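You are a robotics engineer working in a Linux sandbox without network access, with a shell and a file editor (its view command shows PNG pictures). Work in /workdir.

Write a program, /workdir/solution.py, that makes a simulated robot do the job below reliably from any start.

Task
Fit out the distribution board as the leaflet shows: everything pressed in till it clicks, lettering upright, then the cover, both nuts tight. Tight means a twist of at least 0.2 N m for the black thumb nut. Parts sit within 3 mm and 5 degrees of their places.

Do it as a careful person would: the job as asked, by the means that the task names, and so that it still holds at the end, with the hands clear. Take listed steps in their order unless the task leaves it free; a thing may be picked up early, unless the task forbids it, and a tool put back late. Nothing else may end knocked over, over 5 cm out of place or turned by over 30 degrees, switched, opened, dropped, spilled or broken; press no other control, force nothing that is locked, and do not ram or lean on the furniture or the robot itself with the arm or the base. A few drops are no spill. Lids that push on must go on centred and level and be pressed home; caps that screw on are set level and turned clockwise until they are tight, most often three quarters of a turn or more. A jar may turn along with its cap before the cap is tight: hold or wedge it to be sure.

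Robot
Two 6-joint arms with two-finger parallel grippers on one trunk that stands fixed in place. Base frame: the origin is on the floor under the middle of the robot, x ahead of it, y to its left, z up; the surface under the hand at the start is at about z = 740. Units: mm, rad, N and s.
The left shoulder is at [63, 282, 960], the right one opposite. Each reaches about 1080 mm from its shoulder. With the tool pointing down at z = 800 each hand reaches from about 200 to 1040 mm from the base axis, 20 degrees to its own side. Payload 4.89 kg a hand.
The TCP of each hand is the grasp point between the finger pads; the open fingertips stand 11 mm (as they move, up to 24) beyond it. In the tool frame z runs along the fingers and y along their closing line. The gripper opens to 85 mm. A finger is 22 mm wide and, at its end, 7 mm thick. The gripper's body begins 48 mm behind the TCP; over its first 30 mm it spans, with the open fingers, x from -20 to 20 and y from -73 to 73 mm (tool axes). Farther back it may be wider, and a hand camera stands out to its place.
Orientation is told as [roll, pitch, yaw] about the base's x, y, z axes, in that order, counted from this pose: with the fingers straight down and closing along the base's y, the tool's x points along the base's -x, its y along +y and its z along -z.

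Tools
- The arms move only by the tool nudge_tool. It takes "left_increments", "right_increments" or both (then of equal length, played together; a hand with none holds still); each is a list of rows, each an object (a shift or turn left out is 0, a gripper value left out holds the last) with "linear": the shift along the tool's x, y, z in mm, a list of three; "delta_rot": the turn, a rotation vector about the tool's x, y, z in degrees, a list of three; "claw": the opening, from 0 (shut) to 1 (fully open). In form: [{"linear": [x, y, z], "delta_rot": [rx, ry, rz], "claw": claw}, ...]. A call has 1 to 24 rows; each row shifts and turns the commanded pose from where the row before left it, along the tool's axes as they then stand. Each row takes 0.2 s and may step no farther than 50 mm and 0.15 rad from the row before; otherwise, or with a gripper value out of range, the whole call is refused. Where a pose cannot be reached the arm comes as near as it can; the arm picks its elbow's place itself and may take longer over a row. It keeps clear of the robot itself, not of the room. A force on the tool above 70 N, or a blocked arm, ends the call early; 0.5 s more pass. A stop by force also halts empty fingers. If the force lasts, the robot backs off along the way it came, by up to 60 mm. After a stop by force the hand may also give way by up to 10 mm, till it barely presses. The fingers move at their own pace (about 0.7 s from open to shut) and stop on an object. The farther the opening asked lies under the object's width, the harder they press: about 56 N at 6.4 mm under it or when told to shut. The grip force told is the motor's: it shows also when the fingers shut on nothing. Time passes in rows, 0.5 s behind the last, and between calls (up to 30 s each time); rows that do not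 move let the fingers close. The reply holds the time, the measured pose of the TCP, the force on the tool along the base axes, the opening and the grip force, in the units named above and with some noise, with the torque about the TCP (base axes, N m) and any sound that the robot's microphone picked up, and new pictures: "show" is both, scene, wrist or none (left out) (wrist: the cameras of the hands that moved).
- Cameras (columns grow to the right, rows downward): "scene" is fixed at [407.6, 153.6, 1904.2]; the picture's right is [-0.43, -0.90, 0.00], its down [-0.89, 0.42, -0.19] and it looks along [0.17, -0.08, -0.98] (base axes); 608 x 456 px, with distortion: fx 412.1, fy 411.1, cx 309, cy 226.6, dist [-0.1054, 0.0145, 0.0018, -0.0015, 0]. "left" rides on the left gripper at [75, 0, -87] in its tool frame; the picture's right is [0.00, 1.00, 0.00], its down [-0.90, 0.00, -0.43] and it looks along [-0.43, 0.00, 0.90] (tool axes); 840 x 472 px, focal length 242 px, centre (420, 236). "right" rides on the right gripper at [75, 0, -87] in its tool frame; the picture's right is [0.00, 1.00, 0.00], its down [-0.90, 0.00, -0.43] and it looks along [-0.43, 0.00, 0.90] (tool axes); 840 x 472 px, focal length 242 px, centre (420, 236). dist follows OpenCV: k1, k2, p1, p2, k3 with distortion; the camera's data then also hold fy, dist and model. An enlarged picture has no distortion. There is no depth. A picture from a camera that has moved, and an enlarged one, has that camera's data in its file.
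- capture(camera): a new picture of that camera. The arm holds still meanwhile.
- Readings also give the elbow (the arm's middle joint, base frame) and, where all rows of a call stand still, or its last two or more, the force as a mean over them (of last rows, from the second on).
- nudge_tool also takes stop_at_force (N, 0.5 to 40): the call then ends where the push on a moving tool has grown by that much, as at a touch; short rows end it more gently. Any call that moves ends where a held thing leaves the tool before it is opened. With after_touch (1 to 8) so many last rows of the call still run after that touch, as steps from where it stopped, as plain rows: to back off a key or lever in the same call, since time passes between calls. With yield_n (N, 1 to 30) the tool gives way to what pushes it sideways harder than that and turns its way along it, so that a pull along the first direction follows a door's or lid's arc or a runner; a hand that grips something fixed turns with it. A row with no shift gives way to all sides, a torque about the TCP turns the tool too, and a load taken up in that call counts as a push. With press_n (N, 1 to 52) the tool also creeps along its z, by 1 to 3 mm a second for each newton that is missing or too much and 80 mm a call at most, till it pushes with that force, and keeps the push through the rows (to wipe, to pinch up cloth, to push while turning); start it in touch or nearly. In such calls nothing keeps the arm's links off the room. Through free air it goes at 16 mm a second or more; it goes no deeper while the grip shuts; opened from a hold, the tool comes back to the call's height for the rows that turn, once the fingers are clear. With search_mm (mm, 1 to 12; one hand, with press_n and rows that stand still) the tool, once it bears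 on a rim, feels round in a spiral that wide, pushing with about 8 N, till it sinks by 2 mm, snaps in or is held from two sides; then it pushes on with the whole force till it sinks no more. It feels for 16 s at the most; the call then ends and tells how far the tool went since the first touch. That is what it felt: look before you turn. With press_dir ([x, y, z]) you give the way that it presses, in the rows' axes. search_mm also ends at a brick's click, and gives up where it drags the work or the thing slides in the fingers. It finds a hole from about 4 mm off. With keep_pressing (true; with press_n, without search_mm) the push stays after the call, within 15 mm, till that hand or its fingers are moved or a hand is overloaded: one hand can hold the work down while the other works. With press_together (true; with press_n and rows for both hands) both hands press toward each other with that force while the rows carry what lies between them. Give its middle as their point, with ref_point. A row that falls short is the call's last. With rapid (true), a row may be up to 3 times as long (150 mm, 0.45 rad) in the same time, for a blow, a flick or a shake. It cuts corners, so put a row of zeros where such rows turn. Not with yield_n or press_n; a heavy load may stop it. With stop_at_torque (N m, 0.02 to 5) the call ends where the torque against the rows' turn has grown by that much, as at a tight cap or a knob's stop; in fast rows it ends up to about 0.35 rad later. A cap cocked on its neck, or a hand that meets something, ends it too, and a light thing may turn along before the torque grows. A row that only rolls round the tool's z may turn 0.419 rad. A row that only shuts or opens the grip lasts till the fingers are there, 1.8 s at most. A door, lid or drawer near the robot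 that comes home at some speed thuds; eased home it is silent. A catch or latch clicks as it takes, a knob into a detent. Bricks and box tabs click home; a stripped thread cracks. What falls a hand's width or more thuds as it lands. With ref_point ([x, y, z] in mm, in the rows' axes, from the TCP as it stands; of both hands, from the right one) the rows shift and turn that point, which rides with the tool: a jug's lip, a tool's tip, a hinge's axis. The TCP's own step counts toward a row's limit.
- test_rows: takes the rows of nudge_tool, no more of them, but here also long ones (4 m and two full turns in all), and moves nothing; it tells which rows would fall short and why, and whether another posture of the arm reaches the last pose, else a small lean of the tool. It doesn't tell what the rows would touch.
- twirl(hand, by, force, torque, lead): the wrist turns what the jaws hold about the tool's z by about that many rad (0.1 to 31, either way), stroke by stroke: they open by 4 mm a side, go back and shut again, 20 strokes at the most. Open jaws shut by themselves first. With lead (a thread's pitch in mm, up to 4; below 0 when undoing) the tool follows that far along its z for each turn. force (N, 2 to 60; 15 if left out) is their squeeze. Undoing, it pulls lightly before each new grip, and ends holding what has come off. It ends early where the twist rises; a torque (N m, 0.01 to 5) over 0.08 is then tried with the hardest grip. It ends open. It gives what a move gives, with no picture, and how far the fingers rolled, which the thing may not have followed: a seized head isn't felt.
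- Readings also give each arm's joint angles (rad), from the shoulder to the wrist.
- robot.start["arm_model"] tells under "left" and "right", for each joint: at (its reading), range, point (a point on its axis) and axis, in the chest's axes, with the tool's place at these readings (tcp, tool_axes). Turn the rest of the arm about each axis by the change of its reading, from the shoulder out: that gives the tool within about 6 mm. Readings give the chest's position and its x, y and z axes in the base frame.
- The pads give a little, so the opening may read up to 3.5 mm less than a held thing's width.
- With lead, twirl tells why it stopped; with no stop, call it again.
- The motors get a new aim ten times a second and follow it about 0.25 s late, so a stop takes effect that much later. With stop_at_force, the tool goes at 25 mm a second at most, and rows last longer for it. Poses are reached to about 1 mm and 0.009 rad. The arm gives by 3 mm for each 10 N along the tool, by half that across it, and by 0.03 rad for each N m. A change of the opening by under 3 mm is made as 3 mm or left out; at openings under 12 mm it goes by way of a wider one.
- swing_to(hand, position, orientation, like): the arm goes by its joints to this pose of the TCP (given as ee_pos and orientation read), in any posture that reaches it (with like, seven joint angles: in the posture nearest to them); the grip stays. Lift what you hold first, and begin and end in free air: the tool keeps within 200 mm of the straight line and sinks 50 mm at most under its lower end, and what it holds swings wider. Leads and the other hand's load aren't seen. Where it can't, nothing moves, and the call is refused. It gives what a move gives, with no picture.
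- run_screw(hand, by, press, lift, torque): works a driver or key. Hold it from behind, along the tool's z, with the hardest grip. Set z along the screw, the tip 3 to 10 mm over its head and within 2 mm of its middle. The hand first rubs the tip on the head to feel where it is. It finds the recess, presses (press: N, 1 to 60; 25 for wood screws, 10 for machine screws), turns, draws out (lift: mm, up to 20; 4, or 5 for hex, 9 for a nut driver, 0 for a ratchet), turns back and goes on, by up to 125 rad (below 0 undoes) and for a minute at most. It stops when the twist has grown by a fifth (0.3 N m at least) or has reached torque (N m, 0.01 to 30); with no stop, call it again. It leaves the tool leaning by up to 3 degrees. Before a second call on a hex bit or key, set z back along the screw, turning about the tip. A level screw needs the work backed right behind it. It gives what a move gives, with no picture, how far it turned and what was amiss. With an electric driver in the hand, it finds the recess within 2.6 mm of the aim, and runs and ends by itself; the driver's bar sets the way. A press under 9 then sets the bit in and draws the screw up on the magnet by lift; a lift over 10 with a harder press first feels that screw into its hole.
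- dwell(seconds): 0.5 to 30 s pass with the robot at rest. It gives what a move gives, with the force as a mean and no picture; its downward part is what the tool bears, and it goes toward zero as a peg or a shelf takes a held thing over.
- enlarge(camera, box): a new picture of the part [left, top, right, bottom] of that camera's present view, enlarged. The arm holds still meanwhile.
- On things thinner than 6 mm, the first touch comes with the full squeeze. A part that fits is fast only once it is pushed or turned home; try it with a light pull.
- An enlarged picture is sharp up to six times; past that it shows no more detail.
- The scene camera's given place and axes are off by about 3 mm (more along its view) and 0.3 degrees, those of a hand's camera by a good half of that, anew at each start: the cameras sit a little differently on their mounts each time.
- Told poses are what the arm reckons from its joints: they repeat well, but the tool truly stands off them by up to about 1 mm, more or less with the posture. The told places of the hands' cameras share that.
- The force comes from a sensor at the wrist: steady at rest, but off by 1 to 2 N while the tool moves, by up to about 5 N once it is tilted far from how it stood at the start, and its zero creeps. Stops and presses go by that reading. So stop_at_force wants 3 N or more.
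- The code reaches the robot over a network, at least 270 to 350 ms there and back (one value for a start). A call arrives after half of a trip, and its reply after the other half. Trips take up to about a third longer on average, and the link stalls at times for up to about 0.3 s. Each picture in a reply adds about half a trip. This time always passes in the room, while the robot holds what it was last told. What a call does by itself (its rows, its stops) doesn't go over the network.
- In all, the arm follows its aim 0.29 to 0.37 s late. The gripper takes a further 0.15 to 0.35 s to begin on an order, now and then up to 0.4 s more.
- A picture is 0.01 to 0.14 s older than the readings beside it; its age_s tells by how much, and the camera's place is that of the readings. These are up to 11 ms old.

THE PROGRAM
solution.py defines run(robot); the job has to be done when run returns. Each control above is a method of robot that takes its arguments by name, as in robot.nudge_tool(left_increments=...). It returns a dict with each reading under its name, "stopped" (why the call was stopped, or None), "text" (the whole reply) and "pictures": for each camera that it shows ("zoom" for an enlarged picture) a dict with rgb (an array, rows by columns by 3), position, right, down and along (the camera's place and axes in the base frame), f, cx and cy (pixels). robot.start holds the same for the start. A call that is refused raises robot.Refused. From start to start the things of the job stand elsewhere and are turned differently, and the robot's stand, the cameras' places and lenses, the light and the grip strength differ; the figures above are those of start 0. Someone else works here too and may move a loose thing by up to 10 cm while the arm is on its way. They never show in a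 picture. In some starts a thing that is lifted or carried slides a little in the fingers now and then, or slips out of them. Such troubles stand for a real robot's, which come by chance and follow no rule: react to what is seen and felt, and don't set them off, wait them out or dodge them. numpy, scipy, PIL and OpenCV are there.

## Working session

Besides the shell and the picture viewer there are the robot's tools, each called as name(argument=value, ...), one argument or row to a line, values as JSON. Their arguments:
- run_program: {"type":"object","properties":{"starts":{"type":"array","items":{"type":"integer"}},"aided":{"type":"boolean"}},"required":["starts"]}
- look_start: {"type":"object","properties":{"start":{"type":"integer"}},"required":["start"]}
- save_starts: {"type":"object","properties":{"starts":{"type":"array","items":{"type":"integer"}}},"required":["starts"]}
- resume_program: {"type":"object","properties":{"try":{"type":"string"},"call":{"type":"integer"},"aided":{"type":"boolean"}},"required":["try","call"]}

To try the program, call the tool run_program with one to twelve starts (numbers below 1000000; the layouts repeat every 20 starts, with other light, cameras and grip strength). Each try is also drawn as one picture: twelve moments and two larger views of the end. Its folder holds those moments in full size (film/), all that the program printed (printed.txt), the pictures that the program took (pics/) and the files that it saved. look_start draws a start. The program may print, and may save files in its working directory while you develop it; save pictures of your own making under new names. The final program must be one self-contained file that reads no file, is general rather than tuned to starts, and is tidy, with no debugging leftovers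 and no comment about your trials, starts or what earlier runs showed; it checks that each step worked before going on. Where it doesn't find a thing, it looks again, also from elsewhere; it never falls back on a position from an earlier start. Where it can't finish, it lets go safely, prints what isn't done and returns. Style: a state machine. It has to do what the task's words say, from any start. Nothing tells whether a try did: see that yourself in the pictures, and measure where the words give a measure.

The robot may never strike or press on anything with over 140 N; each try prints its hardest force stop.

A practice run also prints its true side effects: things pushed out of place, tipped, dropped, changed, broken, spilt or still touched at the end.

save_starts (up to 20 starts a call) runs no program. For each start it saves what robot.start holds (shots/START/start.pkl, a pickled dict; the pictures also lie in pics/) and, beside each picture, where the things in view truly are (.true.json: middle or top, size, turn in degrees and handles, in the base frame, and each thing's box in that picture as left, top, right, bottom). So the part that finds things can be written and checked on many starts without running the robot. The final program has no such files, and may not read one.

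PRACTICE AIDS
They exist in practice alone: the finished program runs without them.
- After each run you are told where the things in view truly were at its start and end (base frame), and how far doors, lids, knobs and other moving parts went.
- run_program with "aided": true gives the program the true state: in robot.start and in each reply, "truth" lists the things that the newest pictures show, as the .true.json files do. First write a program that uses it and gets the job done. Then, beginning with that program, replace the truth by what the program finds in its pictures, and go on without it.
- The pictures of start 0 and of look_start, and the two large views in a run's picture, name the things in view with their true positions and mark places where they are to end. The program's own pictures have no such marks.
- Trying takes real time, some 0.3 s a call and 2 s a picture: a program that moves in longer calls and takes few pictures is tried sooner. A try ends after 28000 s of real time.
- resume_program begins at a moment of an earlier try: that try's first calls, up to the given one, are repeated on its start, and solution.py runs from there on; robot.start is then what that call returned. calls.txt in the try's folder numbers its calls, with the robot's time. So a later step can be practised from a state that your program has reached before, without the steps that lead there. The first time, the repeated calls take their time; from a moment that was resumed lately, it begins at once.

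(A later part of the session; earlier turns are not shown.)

run_program(
  starts=[4,14,15,16,17,18,19,25,29,24,30],
)

```text
start 4: the program ran to its end; ended at 1592 s after 648 calls; force stops 0; side effects: none; picture: runs/013_start4/film.png
truly, at the start (base frame, mm): board cover middle [679.0, -338.0, 773.0], turned -170.0 degrees; neutral bar middle [788.0, 117.0, 748.0], turned -89.0 degrees; earth bar middle [526.0, 107.0, 748.0], turned -67.0 degrees; main switch middle [713.0, 346.0, 758.0], turned -82.0 degrees; surge base middle [860.0, 334.0, 749.0], turned 90.0 degrees; surge cartridge middle [889.0, 226.0, 749.0], turned -164.0 degrees; earth leakage trip middle [716.0, 155.0, 758.0], turned 108.0 degrees; green breaker middle [693.0, 216.0, 777.0], turned -87.0 degrees; red breaker middle [616.0, 111.0, 777.0], turned -82.0 degrees; blue breaker middle [597.0, 294.0, 777.0], turned -92.0 degrees; yellow breaker middle [635.0, 155.0, 777.0], turned -90.0 degrees; comb busbar middle [841.0, -512.0, 750.0], turned 150.0 degrees; black thumb nut middle [907.0, -402.0, 748.0], turned -89.0 degrees; black thumb nut middle [833.0, -123.0, 748.0], turned -3.0 degrees
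truly, at the end (base frame, mm): board cover middle [704.0, -90.0, 801.0], turned -90.0 degrees; neutral bar middle [773.0, -45.0, 766.0], turned -90.0 degrees; earth bar middle [773.0, -135.0, 766.0], turned -90.0 degrees; main switch middle [705.0, -27.0, 791.0], turned -90.0 degrees; surge base middle [705.0, -54.0, 777.0], turned -90.0 degrees; surge cartridge middle [705.0, -54.0, 799.0], turned -90.0 degrees; earth leakage trip middle [705.0, -81.0, 791.0], turned -90.0 degrees; green breaker middle [705.0, -108.0, 791.0], turned -90.0 degrees; red breaker middle [705.0, -126.0, 791.0], turned -90.0 degrees; blue breaker middle [705.0, -144.0, 791.0], turned -90.0 degrees; yellow breaker middle [705.0, -162.0, 791.0], turned -90.0 degrees; comb busbar middle [662.0, -126.0, 800.0], turned -90.0 degrees; black thumb nut middle [639.0, -187.0, 823.0], turned -96.0 degrees; black thumb nut middle [639.0, 7.0, 823.0], turned 3.0 degrees; clear shroud middle [425.0, 680.0, 752.0], turned -90.0 degrees; grey clamp middle [565.0, 680.0, 750.0], turned 0.0 degrees
The board is fitted out.

start 14: the program ran to its end; ended at 201 s after 93 calls; force stops 0; side effects: none; picture: runs/013_start14/film.png
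truly, at the start (base frame, mm): board cover middle [580.0, -337.0, 773.0], turned -109.0 degrees; neutral bar middle [786.0, 458.0, 748.0], turned -66.0 degrees; earth bar middle [1025.0, 282.0, 748.0], turned 105.0 degrees; main switch middle [859.0, 217.0, 758.0], turned 68.0 degrees; surge base middle [641.0, 412.0, 749.0], turned -12.0 degrees; surge cartridge middle [887.0, 455.0, 749.0], turned -25.0 degrees; earth leakage trip middle [873.0, 334.0, 758.0], turned -58.0 degrees; green breaker middle [564.0, 309.0, 777.0], turned -56.0 degrees; red breaker middle [644.0, 192.0, 777.0], turned -110.0 degrees; blue breaker middle [753.0, 316.0, 777.0], turned -106.0 degrees; yellow breaker middle [697.0, 249.0, 777.0], turned -84.0 degrees; comb busbar middle [918.0, -296.0, 750.0], turned -32.0 degrees; black thumb nut middle [886.0, -76.0, 748.0], turned 168.0 degrees; black thumb nut middle [874.0, -177.0, 748.0], turned -163.0 degrees
truly, at the end (base frame, mm): board cover middle [580.0, -337.0, 773.0], turned -109.0 degrees; neutral bar middle [823.0, 55.0, 766.0], turned -90.0 degrees; earth bar middle [1025.0, 282.0, 748.0], turned 105.0 degrees; main switch middle [859.0, 217.0, 758.0], turned 68.0 degrees; surge base middle [641.0, 412.0, 749.0], turned -12.0 degrees; surge cartridge middle [887.0, 455.0, 749.0], turned -25.0 degrees; earth leakage trip middle [873.0, 334.0, 758.0], turned -58.0 degrees; green breaker middle [564.0, 309.0, 777.0], turned -56.0 degrees; red breaker middle [644.0, 192.0, 777.0], turned -110.0 degrees; blue breaker middle [753.0, 316.0, 777.0], turned -106.0 degrees; yellow breaker middle [697.0, 249.0, 777.0], turned -84.0 degrees; comb busbar middle [918.0, -296.0, 750.0], turned -32.0 degrees; black thumb nut middle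 [886.0, -76.0, 748.0], turned 168.0 degrees; black thumb nut middle [874.0, -177.0, 748.0], turned -163.0 degrees; clear shroud middle [475.0, 780.0, 752.0], turned -90.0 degrees
Not done, because the earth bar lies where the fingers cannot take it. Still to fit: earth bar, surge base, main switch, surge cartridge, earth leakage trip, green breaker, red breaker, blue breaker, yellow breaker, comb busbar, cover, thumb nut, thumb nut.

start 15: the program ran to its end; ended at 1615 s after 647 calls; force stops 0; side effects: none; picture: runs/013_start15/film.png
truly, at the start (base frame, mm): board cover middle [546.0, -314.0, 773.0], turned -141.0 degrees; neutral bar middle [764.0, 345.0, 748.0], turned -67.0 degrees; earth bar middle [917.0, 308.0, 748.0], turned 49.0 degrees; main switch middle [460.0, 32.0, 758.0], turned -15.0 degrees; surge base middle [551.0, 456.0, 749.0], turned 109.0 degrees; surge cartridge middle [753.0, 228.0, 749.0], turned -142.0 degrees; earth leakage trip middle [711.0, 492.0, 758.0], turned -60.0 degrees; green breaker middle [485.0, 290.0, 777.0], turned -74.0 degrees; red breaker middle [497.0, 198.0, 777.0], turned -83.0 degrees; blue breaker middle [642.0, 334.0, 777.0], turned -122.0 degrees; yellow breaker middle [644.0, 255.0, 777.0], turned -123.0 degrees; comb busbar middle [818.0, -301.0, 750.0], turned -170.0 degrees; black thumb nut middle [865.0, -369.0, 748.0], turned -113.0 degrees; black thumb nut middle [755.0, -140.0, 748.0], turned 98.0 degrees
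truly, at the end (base frame, mm): board cover middle [655.0, 11.0, 801.0], turned -90.0 degrees; neutral bar middle [723.0, 55.0, 766.0], turned -90.0 degrees; earth bar middle [723.0, -35.0, 766.0], turned -90.0 degrees; main switch middle [655.0, 73.0, 791.0], turned -90.0 degrees; surge base middle [655.0, 46.0, 777.0], turned -90.0 degrees; surge cartridge middle [655.0, 46.0, 799.0], turned -90.0 degrees; earth leakage trip middle [655.0, 19.0, 791.0], turned -90.0 degrees; green breaker middle [655.0, -8.0, 791.0], turned -90.0 degrees; red breaker middle [655.0, -26.0, 791.0], turned -90.0 degrees; blue breaker middle [655.0, -44.0, 791.0], turned -90.0 degrees; yellow breaker middle [655.0, -62.0, 791.0], turned -90.0 degrees; comb busbar middle [612.0, -26.0, 800.0], turned -90.0 degrees; black thumb nut middle [589.0, -87.0, 823.0], turned -97.0 degrees; black thumb nut middle [589.0, 107.0, 823.0], turned -176.0 degrees; grey clamp middle [515.0, 780.0, 750.0], turned 0.0 degrees; clear shroud middle [375.0, 780.0, 752.0], turned -90.0 degrees
The board is fitted out.

start 16: the program ran to its end; ended at 1873 s after 768 calls; force stops 0; side effects: none; picture: runs/013_start16/film.png
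truly, at the start (base frame, mm): board cover middle [515.0, -344.0, 773.0], turned -84.0 degrees; neutral bar middle [649.0, 381.0, 748.0], turned 38.0 degrees; earth bar middle [954.0, 240.0, 748.0], turned -28.0 degrees; main switch middle [732.0, 170.0, 758.0], turned -8.0 degrees; surge base middle [495.0, 366.0, 749.0], turned 149.0 degrees; surge cartridge middle [869.0, 355.0, 749.0], turned 172.0 degrees; earth leakage trip middle [730.0, 274.0, 777.0], turned -111.0 degrees; green breaker middle [530.0, 271.0, 777.0], turned -92.0 degrees; red breaker middle [558.0, 141.0, 777.0], turned -101.0 degrees; blue breaker middle [467.0, 211.0, 777.0], turned -99.0 degrees; yellow breaker middle [604.0, 205.0, 777.0], turned -99.0 degrees; comb busbar middle [773.0, -378.0, 750.0], turned -40.0 degrees; black thumb nut middle [689.0, -245.0, 748.0], turned -62.0 degrees; black thumb nut middle [860.0, -435.0, 748.0], turned 129.0 degrees
truly, at the end (base frame, mm): board cover middle [655.0, -40.0, 801.0], turned -90.0 degrees; neutral bar middle [723.0, 5.0, 766.0], turned 90.0 degrees; earth bar middle [723.0, -85.0, 766.0], turned 90.0 degrees; main switch middle [655.0, 23.0, 791.0], turned -90.0 degrees; surge base middle [655.0, -4.0, 777.0], turned -90.0 degrees; surge cartridge middle [655.0, -4.0, 799.0], turned -90.0 degrees; earth leakage trip middle [655.0, -31.0, 791.0], turned -90.0 degrees; green breaker middle [655.0, -58.0, 791.0], turned -90.0 degrees; red breaker middle [655.0, -76.0, 791.0], turned -90.0 degrees; blue breaker middle [655.0, -94.0, 791.0], turned -90.0 degrees; yellow breaker middle [655.0, -112.0, 791.0], turned -90.0 degrees; comb busbar middle [612.0, -76.0, 800.0], turned -90.0 degrees; black thumb nut middle [589.0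, 57.0, 823.0], turned -61.0 degrees; black thumb nut middle [589.0, -137.0, 823.0], turned 140.0 degrees; grey clamp middle [515.0, 730.0, 750.0], turned 0.0 degrees; clear shroud middle [375.0, 730.0, 752.0], turned -90.0 degrees
The board is fitted out.

start 17: the program ran to its end; ended at 1731 s after 715 calls; force stops 0; side effects: none; picture: runs/013_start17/film.png
truly, at the start (base frame, mm): board cover middle [649.0, -386.0, 773.0], turned 46.0 degrees; neutral bar middle [791.0, 215.0, 748.0], turned 20.0 degrees; earth bar middle [872.0, 410.0, 748.0], turned -180.0 degrees; main switch middle [881.0, 181.0, 758.0], turned 59.0 degrees; surge base middle [601.0, 240.0, 749.0], turned 98.0 degrees; surge cartridge middle [676.0, 470.0, 749.0], turned 5.0 degrees; earth leakage trip middle [1009.0, 353.0, 758.0], turned -45.0 degrees; green breaker middle [809.0, 294.0, 777.0], turned -58.0 degrees; red breaker middle [578.0, 100.0, 777.0], turned -90.0 degrees; blue breaker middle [619.0, 322.0, 777.0], turned -93.0 degrees; yellow breaker middle [690.0, 182.0, 777.0], turned -92.0 degrees; comb busbar middle [893.0, -454.0, 750.0], turned -2.0 degrees; black thumb nut middle [730.0, -187.0, 748.0], turned 50.0 degrees; black thumb nut middle [894.0, -204.0, 748.0], turned 72.0 degrees
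truly, at the end (base frame, mm): board cover middle [755.0, 10.0, 801.0], turned -90.0 degrees; neutral bar middle [823.0, 55.0, 766.0], turned 90.0 degrees; earth bar middle [823.0, -35.0, 766.0], turned 90.0 degrees; main switch middle [755.0, 73.0, 791.0], turned -90.0 degrees; surge base middle [755.0, 46.0, 777.0], turned -90.0 degrees; surge cartridge middle [755.0, 46.0, 799.0], turned -90.0 degrees; earth leakage trip middle [755.0, 19.0, 791.0], turned -90.0 degrees; green breaker middle [755.0, -8.0, 791.0], turned -90.0 degrees; red breaker middle [755.0, -26.0, 791.0], turned -90.0 degrees; blue breaker middle [755.0, -44.0, 791.0], turned -90.0 degrees; yellow breaker middle [755.0, -62.0, 791.0], turned -90.0 degrees; comb busbar middle [712.0, -26.0, 800.0], turned -90.0 degrees; black thumb nut middle [689.0, 107.0, 823.0], turned 3.0 degrees; black thumb nut middle [689.0, -87.0, 823.0], turned 82.0 degrees; clear shroud middle [475.0, 780.0, 752.0], turned -90.0 degrees
The board is fitted out.

start 18: the program ran to its end; ended at 1628 s after 660 calls; force stops 0; side effects: none; picture: runs/013_start18/film.png
truly, at the start (base frame, mm): board cover middle [589.0, -466.0, 773.0], turned -26.0 degrees; neutral bar middle [709.0, 171.0, 748.0], turned -79.0 degrees; earth bar middle [770.0, 309.0, 748.0], turned -103.0 degrees; main switch middle [810.0, 92.0, 758.0], turned 72.0 degrees; surge base middle [884.0, 256.0, 749.0], turned -23.0 degrees; surge cartridge middle [516.0, 37.0, 749.0], turned 176.0 degrees; earth leakage trip middle [529.0, -104.0, 758.0], turned -74.0 degrees; green breaker middle [515.0, 203.0, 777.0], turned -73.0 degrees; red breaker middle [690.0, 85.0, 777.0], turned -91.0 degrees; blue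 breaker middle [642.0, 265.0, 777.0], turned -86.0 degrees; yellow breaker middle [621.0, 176.0, 777.0], turned -88.0 degrees; comb busbar middle [803.0, -361.0, 750.0], turned 174.0 degrees; black thumb nut middle [824.0, -287.0, 748.0], turned -56.0 degrees; black thumb nut middle [836.0, -434.0, 748.0], turned -179.0 degrees
truly, at the end (base frame, mm): board cover middle [704.0, -90.0, 801.0], turned -90.0 degrees; neutral bar middle [773.0, -45.0, 766.0], turned -90.0 degrees; earth bar middle [773.0, -135.0, 766.0], turned -90.0 degrees; main switch middle [705.0, -27.0, 791.0], turned -90.0 degrees; surge base middle [705.0, -54.0, 777.0], turned -90.0 degrees; surge cartridge middle [705.0, -54.0, 799.0], turned -90.0 degrees; earth leakage trip middle [705.0, -81.0, 791.0], turned -90.0 degrees; green breaker middle [705.0, -108.0, 791.0], turned -90.0 degrees; red breaker middle [705.0, -126.0, 791.0], turned -90.0 degrees; blue breaker middle [705.0, -144.0, 791.0], turned -90.0 degrees; yellow breaker middle [705.0, -162.0, 791.0], turned -90.0 degrees; comb busbar middle [662.0, -126.0, 800.0], turned -90.0 degrees; black thumb nut middle [639.0, 7.0, 823.0], turned -28.0 degrees; black thumb nut middle [639.0, -187.0, 823.0], turned 173.0 degrees; clear shroud middle [425.0, 680.0, 752.0], turned -90.0 degrees; grey clamp middle [565.0, 680.0, 750.0], turned 0.0 degrees
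The board is fitted out.

start 19: the program ran to its end; ended at 1539 s after 616 calls; force stops 0; side effects: none; picture: runs/013_start19/film.png
truly, at the start (base frame, mm): board cover middle [614.0, -428.0, 773.0], turned 133.0 degrees; neutral bar middle [796.0, 154.0, 748.0], turned -86.0 degrees; earth bar middle [839.0, 360.0, 748.0], turned 20.0 degrees; main switch middle [691.0, 256.0, 758.0], turned 79.0 degrees; surge base middle [399.0, 394.0, 749.0], turned 74.0 degrees; surge cartridge middle [577.0, 457.0, 749.0], turned 32.0 degrees; earth leakage trip middle [891.0, 271.0, 758.0], turned 22.0 degrees; green breaker middle [472.0, 261.0, 777.0], turned -100.0 degrees; red breaker middle [648.0, 133.0, 777.0], turned -86.0 degrees; blue breaker middle [584.0, 282.0, 777.0], turned -101.0 degrees; yellow breaker middle [504.0, 177.0, 777.0], turned -56.0 degrees; comb busbar middle [800.0, -197.0, 750.0], turned 91.0 degrees; black thumb nut middle [937.0, -338.0, 748.0], turned -127.0 degrees; black thumb nut middle [788.0, -37.0, 748.0], turned 77.0 degrees
truly, at the end (base frame, mm): board cover middle [655.0, -40.0, 801.0], turned -90.0 degrees; neutral bar middle [723.0, 5.0, 766.0], turned 90.0 degrees; earth bar middle [723.0, -85.0, 766.0], turned -90.0 degrees; main switch middle [655.0, 23.0, 791.0], turned -90.0 degrees; surge base middle [655.0, -4.0, 777.0], turned -90.0 degrees; surge cartridge middle [655.0, -4.0, 799.0], turned -90.0 degrees; earth leakage trip middle [655.0, -31.0, 791.0], turned -90.0 degrees; green breaker middle [655.0, -58.0, 791.0], turned -90.0 degrees; red breaker middle [655.0, -76.0, 791.0], turned -90.0 degrees; blue breaker middle [655.0, -94.0, 791.0], turned -90.0 degrees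; yellow breaker middle [655.0, -112.0, 791.0], turned -90.0 degrees; comb busbar middle [612.0, -76.0, 800.0], turned -90.0 degrees; black thumb nut middle [589.0, -137.0, 823.0], turned -156.0 degrees; black thumb nut middle [589.0, 57.0, 823.0], turned 94.0 degrees; grey clamp middle [515.0, 730.0, 750.0], turned 0.0 degrees; clear shroud middle [375.0, 730.0, 752.0], turned -90.0 degrees
The board is fitted out.

start 25: the program ran to its end; ended at 1893 s after 781 calls; force stops 0; side effects: none; picture: runs/013_start25/film.png
truly, at the start (base frame, mm): board cover middle [644.0, -363.0, 773.0], turned -125.0 degrees; neutral bar middle [810.0, 345.0, 748.0], turned -152.0 degrees; earth bar middle [757.0, 139.0, 748.0], turned 165.0 degrees; main switch middle [754.0, 226.0, 758.0], turned 12.0 degrees; surge base middle [680.0, 359.0, 749.0], turned -178.0 degrees; surge cartridge middle [483.0, 216.0, 749.0], turned 157.0 degrees; earth leakage trip middle [1025.0, 253.0, 758.0], turned 146.0 degrees; green breaker middle [651.0, 253.0, 777.0], turned -84.0 degrees; red breaker middle [538.0, 115.0, 777.0], turned -96.0 degrees; blue breaker middle [557.0, 325.0, 777.0], turned -101.0 degrees; yellow breaker middle [643.0, 200.0, 777.0], turned -65.0 degrees; comb busbar middle [880.0, -501.0, 750.0], turned 23.0 degrees; black thumb nut middle [531.0, -34.0, 748.0], turned 80.0 degrees; black thumb nut middle [846.0, 17.0, 748.0], turned -88.0 degrees
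truly, at the end (base frame, mm): board cover middle [704.0, -39.0, 801.0], turned -90.0 degrees; neutral bar middle [773.0, 5.0, 766.0], turned -90.0 degrees; earth bar middle [773.0, -85.0, 766.0], turned 90.0 degrees; main switch middle [705.0, 23.0, 791.0], turned -90.0 degrees; surge base middle [705.0, -4.0, 777.0], turned -90.0 degrees; surge cartridge middle [705.0, -5.0, 799.0], turned -90.0 degrees; earth leakage trip middle [705.0, -31.0, 791.0], turned -90.0 degrees; green breaker middle [705.0, -58.0, 791.0], turned -90.0 degrees; red breaker middle [705.0, -76.0, 791.0], turned -90.0 degrees; blue breaker middle [705.0, -94.0, 791.0], turned -90.0 degrees; yellow breaker middle [705.0, -112.0, 791.0], turned -90.0 degrees; comb busbar middle [662.0, -76.0, 800.0], turned -90.0 degrees; black thumb nut middle [639.0, 57.0, 823.0], turned 63.0 degrees; black thumb nut middle [639.0, -137.0, 823.0], turned -126.0 degrees; clear shroud middle [425.0, 730.0, 752.0], turned -90.0 degrees; grey clamp middle [565.0, 730.0, 750.0], turned 0.0 degrees
The board is fitted out.

start 29: the program ran to its end; ended at 1527 s after 637 calls; force stops 0; side effects: none; picture: runs/013_start29/film.png
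truly, at the start (base frame, mm): board cover middle [615.0, -382.0, 773.0], turned 83.0 degrees; neutral bar middle [648.0, 477.0, 748.0], turned 53.0 degrees; earth bar middle [772.0, 166.0, 748.0], turned -74.0 degrees; main switch middle [827.0, 397.0, 758.0], turned -17.0 degrees; surge base middle [520.0, 123.0, 749.0], turned 158.0 degrees; surge cartridge middle [900.0, 237.0, 749.0], turned -41.0 degrees; earth leakage trip middle [424.0, 86.0, 758.0], turned 142.0 degrees; green breaker middle [621.0, 258.0, 777.0], turned -102.0 degrees; red breaker middle [648.0, 149.0, 777.0], turned -86.0 degrees; blue breaker middle [658.0, 315.0, 777.0], turned -100.0 degrees; yellow breaker middle [663.0, 213.0, 777.0], turned -92.0 degrees; comb busbar middle [974.0, -416.0, 750.0], turned -21.0 degrees; black thumb nut middle [518.0, -1.0, 748.0], turned 82.0 degrees; black thumb nut middle [841.0, -281.0, 748.0], turned 75.0 degrees
truly, at the end (base frame, mm): board cover middle [705.0, -40.0, 801.0], turned -90.0 degrees; neutral bar middle [773.0, 5.0, 766.0], turned 90.0 degrees; earth bar middle [773.0, -85.0, 766.0], turned -90.0 degrees; main switch middle [705.0, 23.0, 791.0], turned -90.0 degrees; surge base middle [705.0, -4.0, 777.0], turned -90.0 degrees; surge cartridge middle [705.0, -5.0, 799.0], turned -90.0 degrees; earth leakage trip middle [705.0, -31.0, 791.0], turned -90.0 degrees; green breaker middle [705.0, -58.0, 791.0], turned -90.0 degrees; red breaker middle [705.0, -76.0, 791.0], turned -90.0 degrees; blue breaker middle [705.0, -94.0, 791.0], turned -90.0 degrees; yellow breaker middle [705.0, -112.0, 791.0], turned -90.0 degrees; comb busbar middle [662.0, -76.0, 800.0], turned -90.0 degrees; black thumb nut middle [639.0, 57.0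, 823.0], turned 62.0 degrees; black thumb nut middle [639.0, -137.0, 823.0], turned 51.0 degrees; clear shroud middle [425.0, 730.0, 752.0], turned -90.0 degrees; grey clamp middle [565.0, 730.0, 750.0], turned 0.0 degrees
The board is fitted out.

start 24: the program ran to its end; ended at 1926 s after 882 calls; force stops 0; side effects: none; picture: runs/013_start24/film.png
truly, at the start (base frame, mm): board cover middle [679.0, -338.0, 773.0], turned -170.0 degrees; neutral bar middle [788.0, 117.0, 748.0], turned -89.0 degrees; earth bar middle [526.0, 107.0, 748.0], turned -67.0 degrees; main switch middle [713.0, 346.0, 758.0], turned -82.0 degrees; surge base middle [860.0, 334.0, 749.0], turned 90.0 degrees; surge cartridge middle [889.0, 226.0, 749.0], turned -164.0 degrees; earth leakage trip middle [716.0, 155.0, 758.0], turned 108.0 degrees; green breaker middle [693.0, 216.0, 777.0], turned -87.0 degrees; red breaker middle [616.0, 111.0, 777.0], turned -82.0 degrees; blue breaker middle [597.0, 294.0, 777.0], turned -92.0 degrees; yellow breaker middle [635.0, 155.0, 777.0], turned -90.0 degrees; comb busbar middle [841.0, -512.0, 750.0], turned 150.0 degrees; black thumb nut middle [907.0, -402.0, 748.0], turned -89.0 degrees; black thumb nut middle [833.0, -123.0, 748.0], turned -3.0 degrees; board leaflet middle [964.0, -57.0, 873.0], turned -91.0 degrees
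truly, at the end (base frame, mm): 
Not done, because the thumb nut could not be fitted. Still to fit: thumb nut.

start 30: the program ran to its end; ended at 665 s after 339 calls; force stops 0; side effects: none; picture: runs/013_start30/film.png
truly, at the start (base frame, mm): board cover middle [621.0, -375.0, 773.0], turned 32.0 degrees; neutral bar middle [730.0, 316.0, 748.0], turned -113.0 degrees; earth bar middle [621.0, 302.0, 748.0], turned -64.0 degrees; main switch middle [846.0, 69.0, 777.0], turned -177.0 degrees; surge base middle [493.0, 385.0, 749.0], turned -1.0 degrees; surge cartridge middle [827.0, 310.0, 749.0], turned -107.0 degrees; earth leakage trip middle [729.0, 465.0, 758.0], turned -67.0 degrees; green breaker middle [518.0, 151.0, 777.0], turned -91.0 degrees; red breaker middle [517.0, 65.0, 777.0], turned -64.0 degrees; blue breaker middle [761.0, 223.0, 777.0], turned -68.0 degrees; yellow breaker middle [651.0, 139.0, 777.0], turned -79.0 degrees; comb busbar middle [813.0, -430.0, 750.0], turned 80.0 degrees; black thumb nut middle [829.0, -279.0, 748.0], turned -87.0 degrees; black thumb nut middle [894.0, -372.0, 748.0], turned -155.0 degrees
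truly, at the end (base frame, mm): board cover middle [621.0, -375.0, 773.0], turned 32.0 degrees; neutral bar middle [773.0, 5.0, 766.0], turned 90.0 degrees; earth bar middle [773.0, -85.0, 766.0], turned -90.0 degrees; main switch middle [853.0, 68.0, 758.0], turned 0.0 degrees; surge base middle [705.0, -4.0, 777.0], turned -90.0 degrees; surge cartridge middle [827.0, 310.0, 749.0], turned -107.0 degrees; earth leakage trip middle [729.0, 465.0, 758.0], turned -67.0 degrees; green breaker middle [518.0, 151.0, 777.0], turned -91.0 degrees; red breaker middle [517.0, 65.0, 777.0], turned -64.0 degrees; blue breaker middle [761.0, 223.0, 777.0], turned -68.0 degrees; yellow breaker middle [651.0, 139.0, 777.0], turned -79.0 degrees; comb busbar middle [813.0, -430.0, 750.0], turned 80.0 degrees; black thumb nut middle [829.0, -279.0, 748.0], turned -87.0 degrees; black thumb nut middle [894.0, -372.0, 748.0], turned -155.0 degrees; clear shroud middle [425.0, 730.0, 752.0], turned -90.0 degrees; grey clamp middle [565.0, 730.0, 750.0], turned 0.0 degrees
Not done, because the main switch was not found. Still to fit: main switch, surge cartridge, earth leakage trip, green breaker, red breaker, blue breaker, yellow breaker, comb busbar, cover, thumb nut, thumb nut.
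```

```bash
cd /workdir; export OMP_NUM_THREADS=1 OPENBLAS_NUM_THREADS=1; ls; wc -l src/* dev/*; python3 dev/sum.py 013
```

```text
__pycache__
data
dev
pics
runs
shots
solution.py
src
start0
   115 src/10_geometry.py
   146 src/20_shapes.py
   187 src/25_parts.py
   175 src/30_view.py
   354 src/35_find.py
   253 src/40_arm.py
    63 src/45_room.py
   269 src/50_plan.py
    48 src/55_leaflet.py
   520 src/60_job.py
    10 dev/a.txt
     4 dev/b.txt
     7 dev/build.sh
    52 dev/bundle.py
   300 dev/c.txt
    11 dev/dbg.py
    31 dev/devlib.py
     6 dev/ed.py
    15 dev/grip.py
   112 dev/hooks.py
    28 dev/label.py
    42 dev/meas1.py
    59 dev/meas2.py
    24 dev/meas3.py
    13 dev/meas4.py
     8 dev/meas5.py
     6 dev/meas6.py
    31 dev/meas7.py
    38 dev/meas8.py
    13 dev/mont.py
     9 dev/p1.py
    10 dev/p2.py
    22 dev/p3.py
    17 dev/p4.py
    49 dev/p5.py
    66 dev/probe_lib.py
    14 dev/resume.py
    32 dev/rv.py
    21 dev/stats.py
    23 dev/sum.py
    12 dev/t.py
    19 dev/tfind.py
    26 dev/tplan.py
    35 dev/tri.py
    23 dev/x_nut.py
  3318 total
013_start4 t=1587 real=1413 The board is fitted out. 
      thumb nut: agbntsvagbntsvF
013_start14 t=194 real=246 Not done, because the earth bar lies where the fingers cannot take it. Still to fit: earth bar, surge base, ma 
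      neutral bar: agdag <Dropped:grasp/go> DROP@52  SEEK@54 agbnp*v 
      earth bar: F
013_start15 t=1610 real=1472 The board is fitted out. 
      thumb nut: agdagbntsvagbntsvF
013_start16 t=1868 real=1627 The board is fitted out. 
      earth bar: agda SEEK@115 agdagbnp*v 
      surge cartridge: iagd <Dropped:set_down/travel> DROP@306  SEEK@308 iagdagdagbnp*v 
      red breaker: agb <Dropped:bring/travel> DROP@461  SEEK@463 agdagd <Dropped:set_down/travel> DROP@504  SEEK@506 agdagbnp*v 
      yellow breaker: a SEEK@595 agbnp*v 
      thumb nut: agbntsvagbntsvF
013_start17 t=1726 real=1543 The board is fitted out. 
      : SvSv 
      earth bar: agd <Dropped:set_down/travel> DROP@131  SEEK@133 agdagbnp*v 
      thumb nut: agbntsvagbntsvF
013_start18 t=1623 real=1490 The board is fitted out. 
      thumb nut: ag <Blocked:grasp> BACK@595  SEEK@596 agbntsvagbntsvF
013_start19 t=1534 real=1413 The board is fitted out. 
      thumb nut: agbntsvagbntsvF
013_start24 t=1923 real=1693 Not done, because the thumb nut could not be fitted. Still to fit: thumb nut. 
      surge cartridge: iagd <Dropped:set_down/travel> DROP@268  SEEK@270 iagdagbnp*v 
      earth leakage trip: aagdagdagbnp*v 
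      thumb nut: agbntsvagb <Dropped:bring/travel> DROP@636  SEEK@638 agdagdagdagdagdagdagdagdagdagdagdagdF
013_start25 t=1886 real=1684 The board is fitted out. 
      earth leakage trip: agd <Dropped:set_down/travel> DROP@346  SEEK@348 agdagb(thud) <Dropped:bring/travel> DROP@388  SEEK@390  SEEK@398 agd <Dropped:set_down/travel> DROP@417  SEEK@419 ag <Dropped:grasp/go> DROP@432  SEEK@434 agbnp*v 
      yellow breaker: a SEEK@590 agdagbnp*v 
      thumb nut: agbntsvagbntsvF
013_start29 t=1522 real=1387 The board is fitted out. 
      thumb nut: agbntsvagbntsvF
013_start30 t=658 real=656 Not done, because the main switch was not found. Still to fit: main switch, surge cartridge, earth leakage tri 
      main switch: agb <Dropped:bring/travel> DROP@215  SEEK@217 SvSvSvSvSva SEEK@332 F
```

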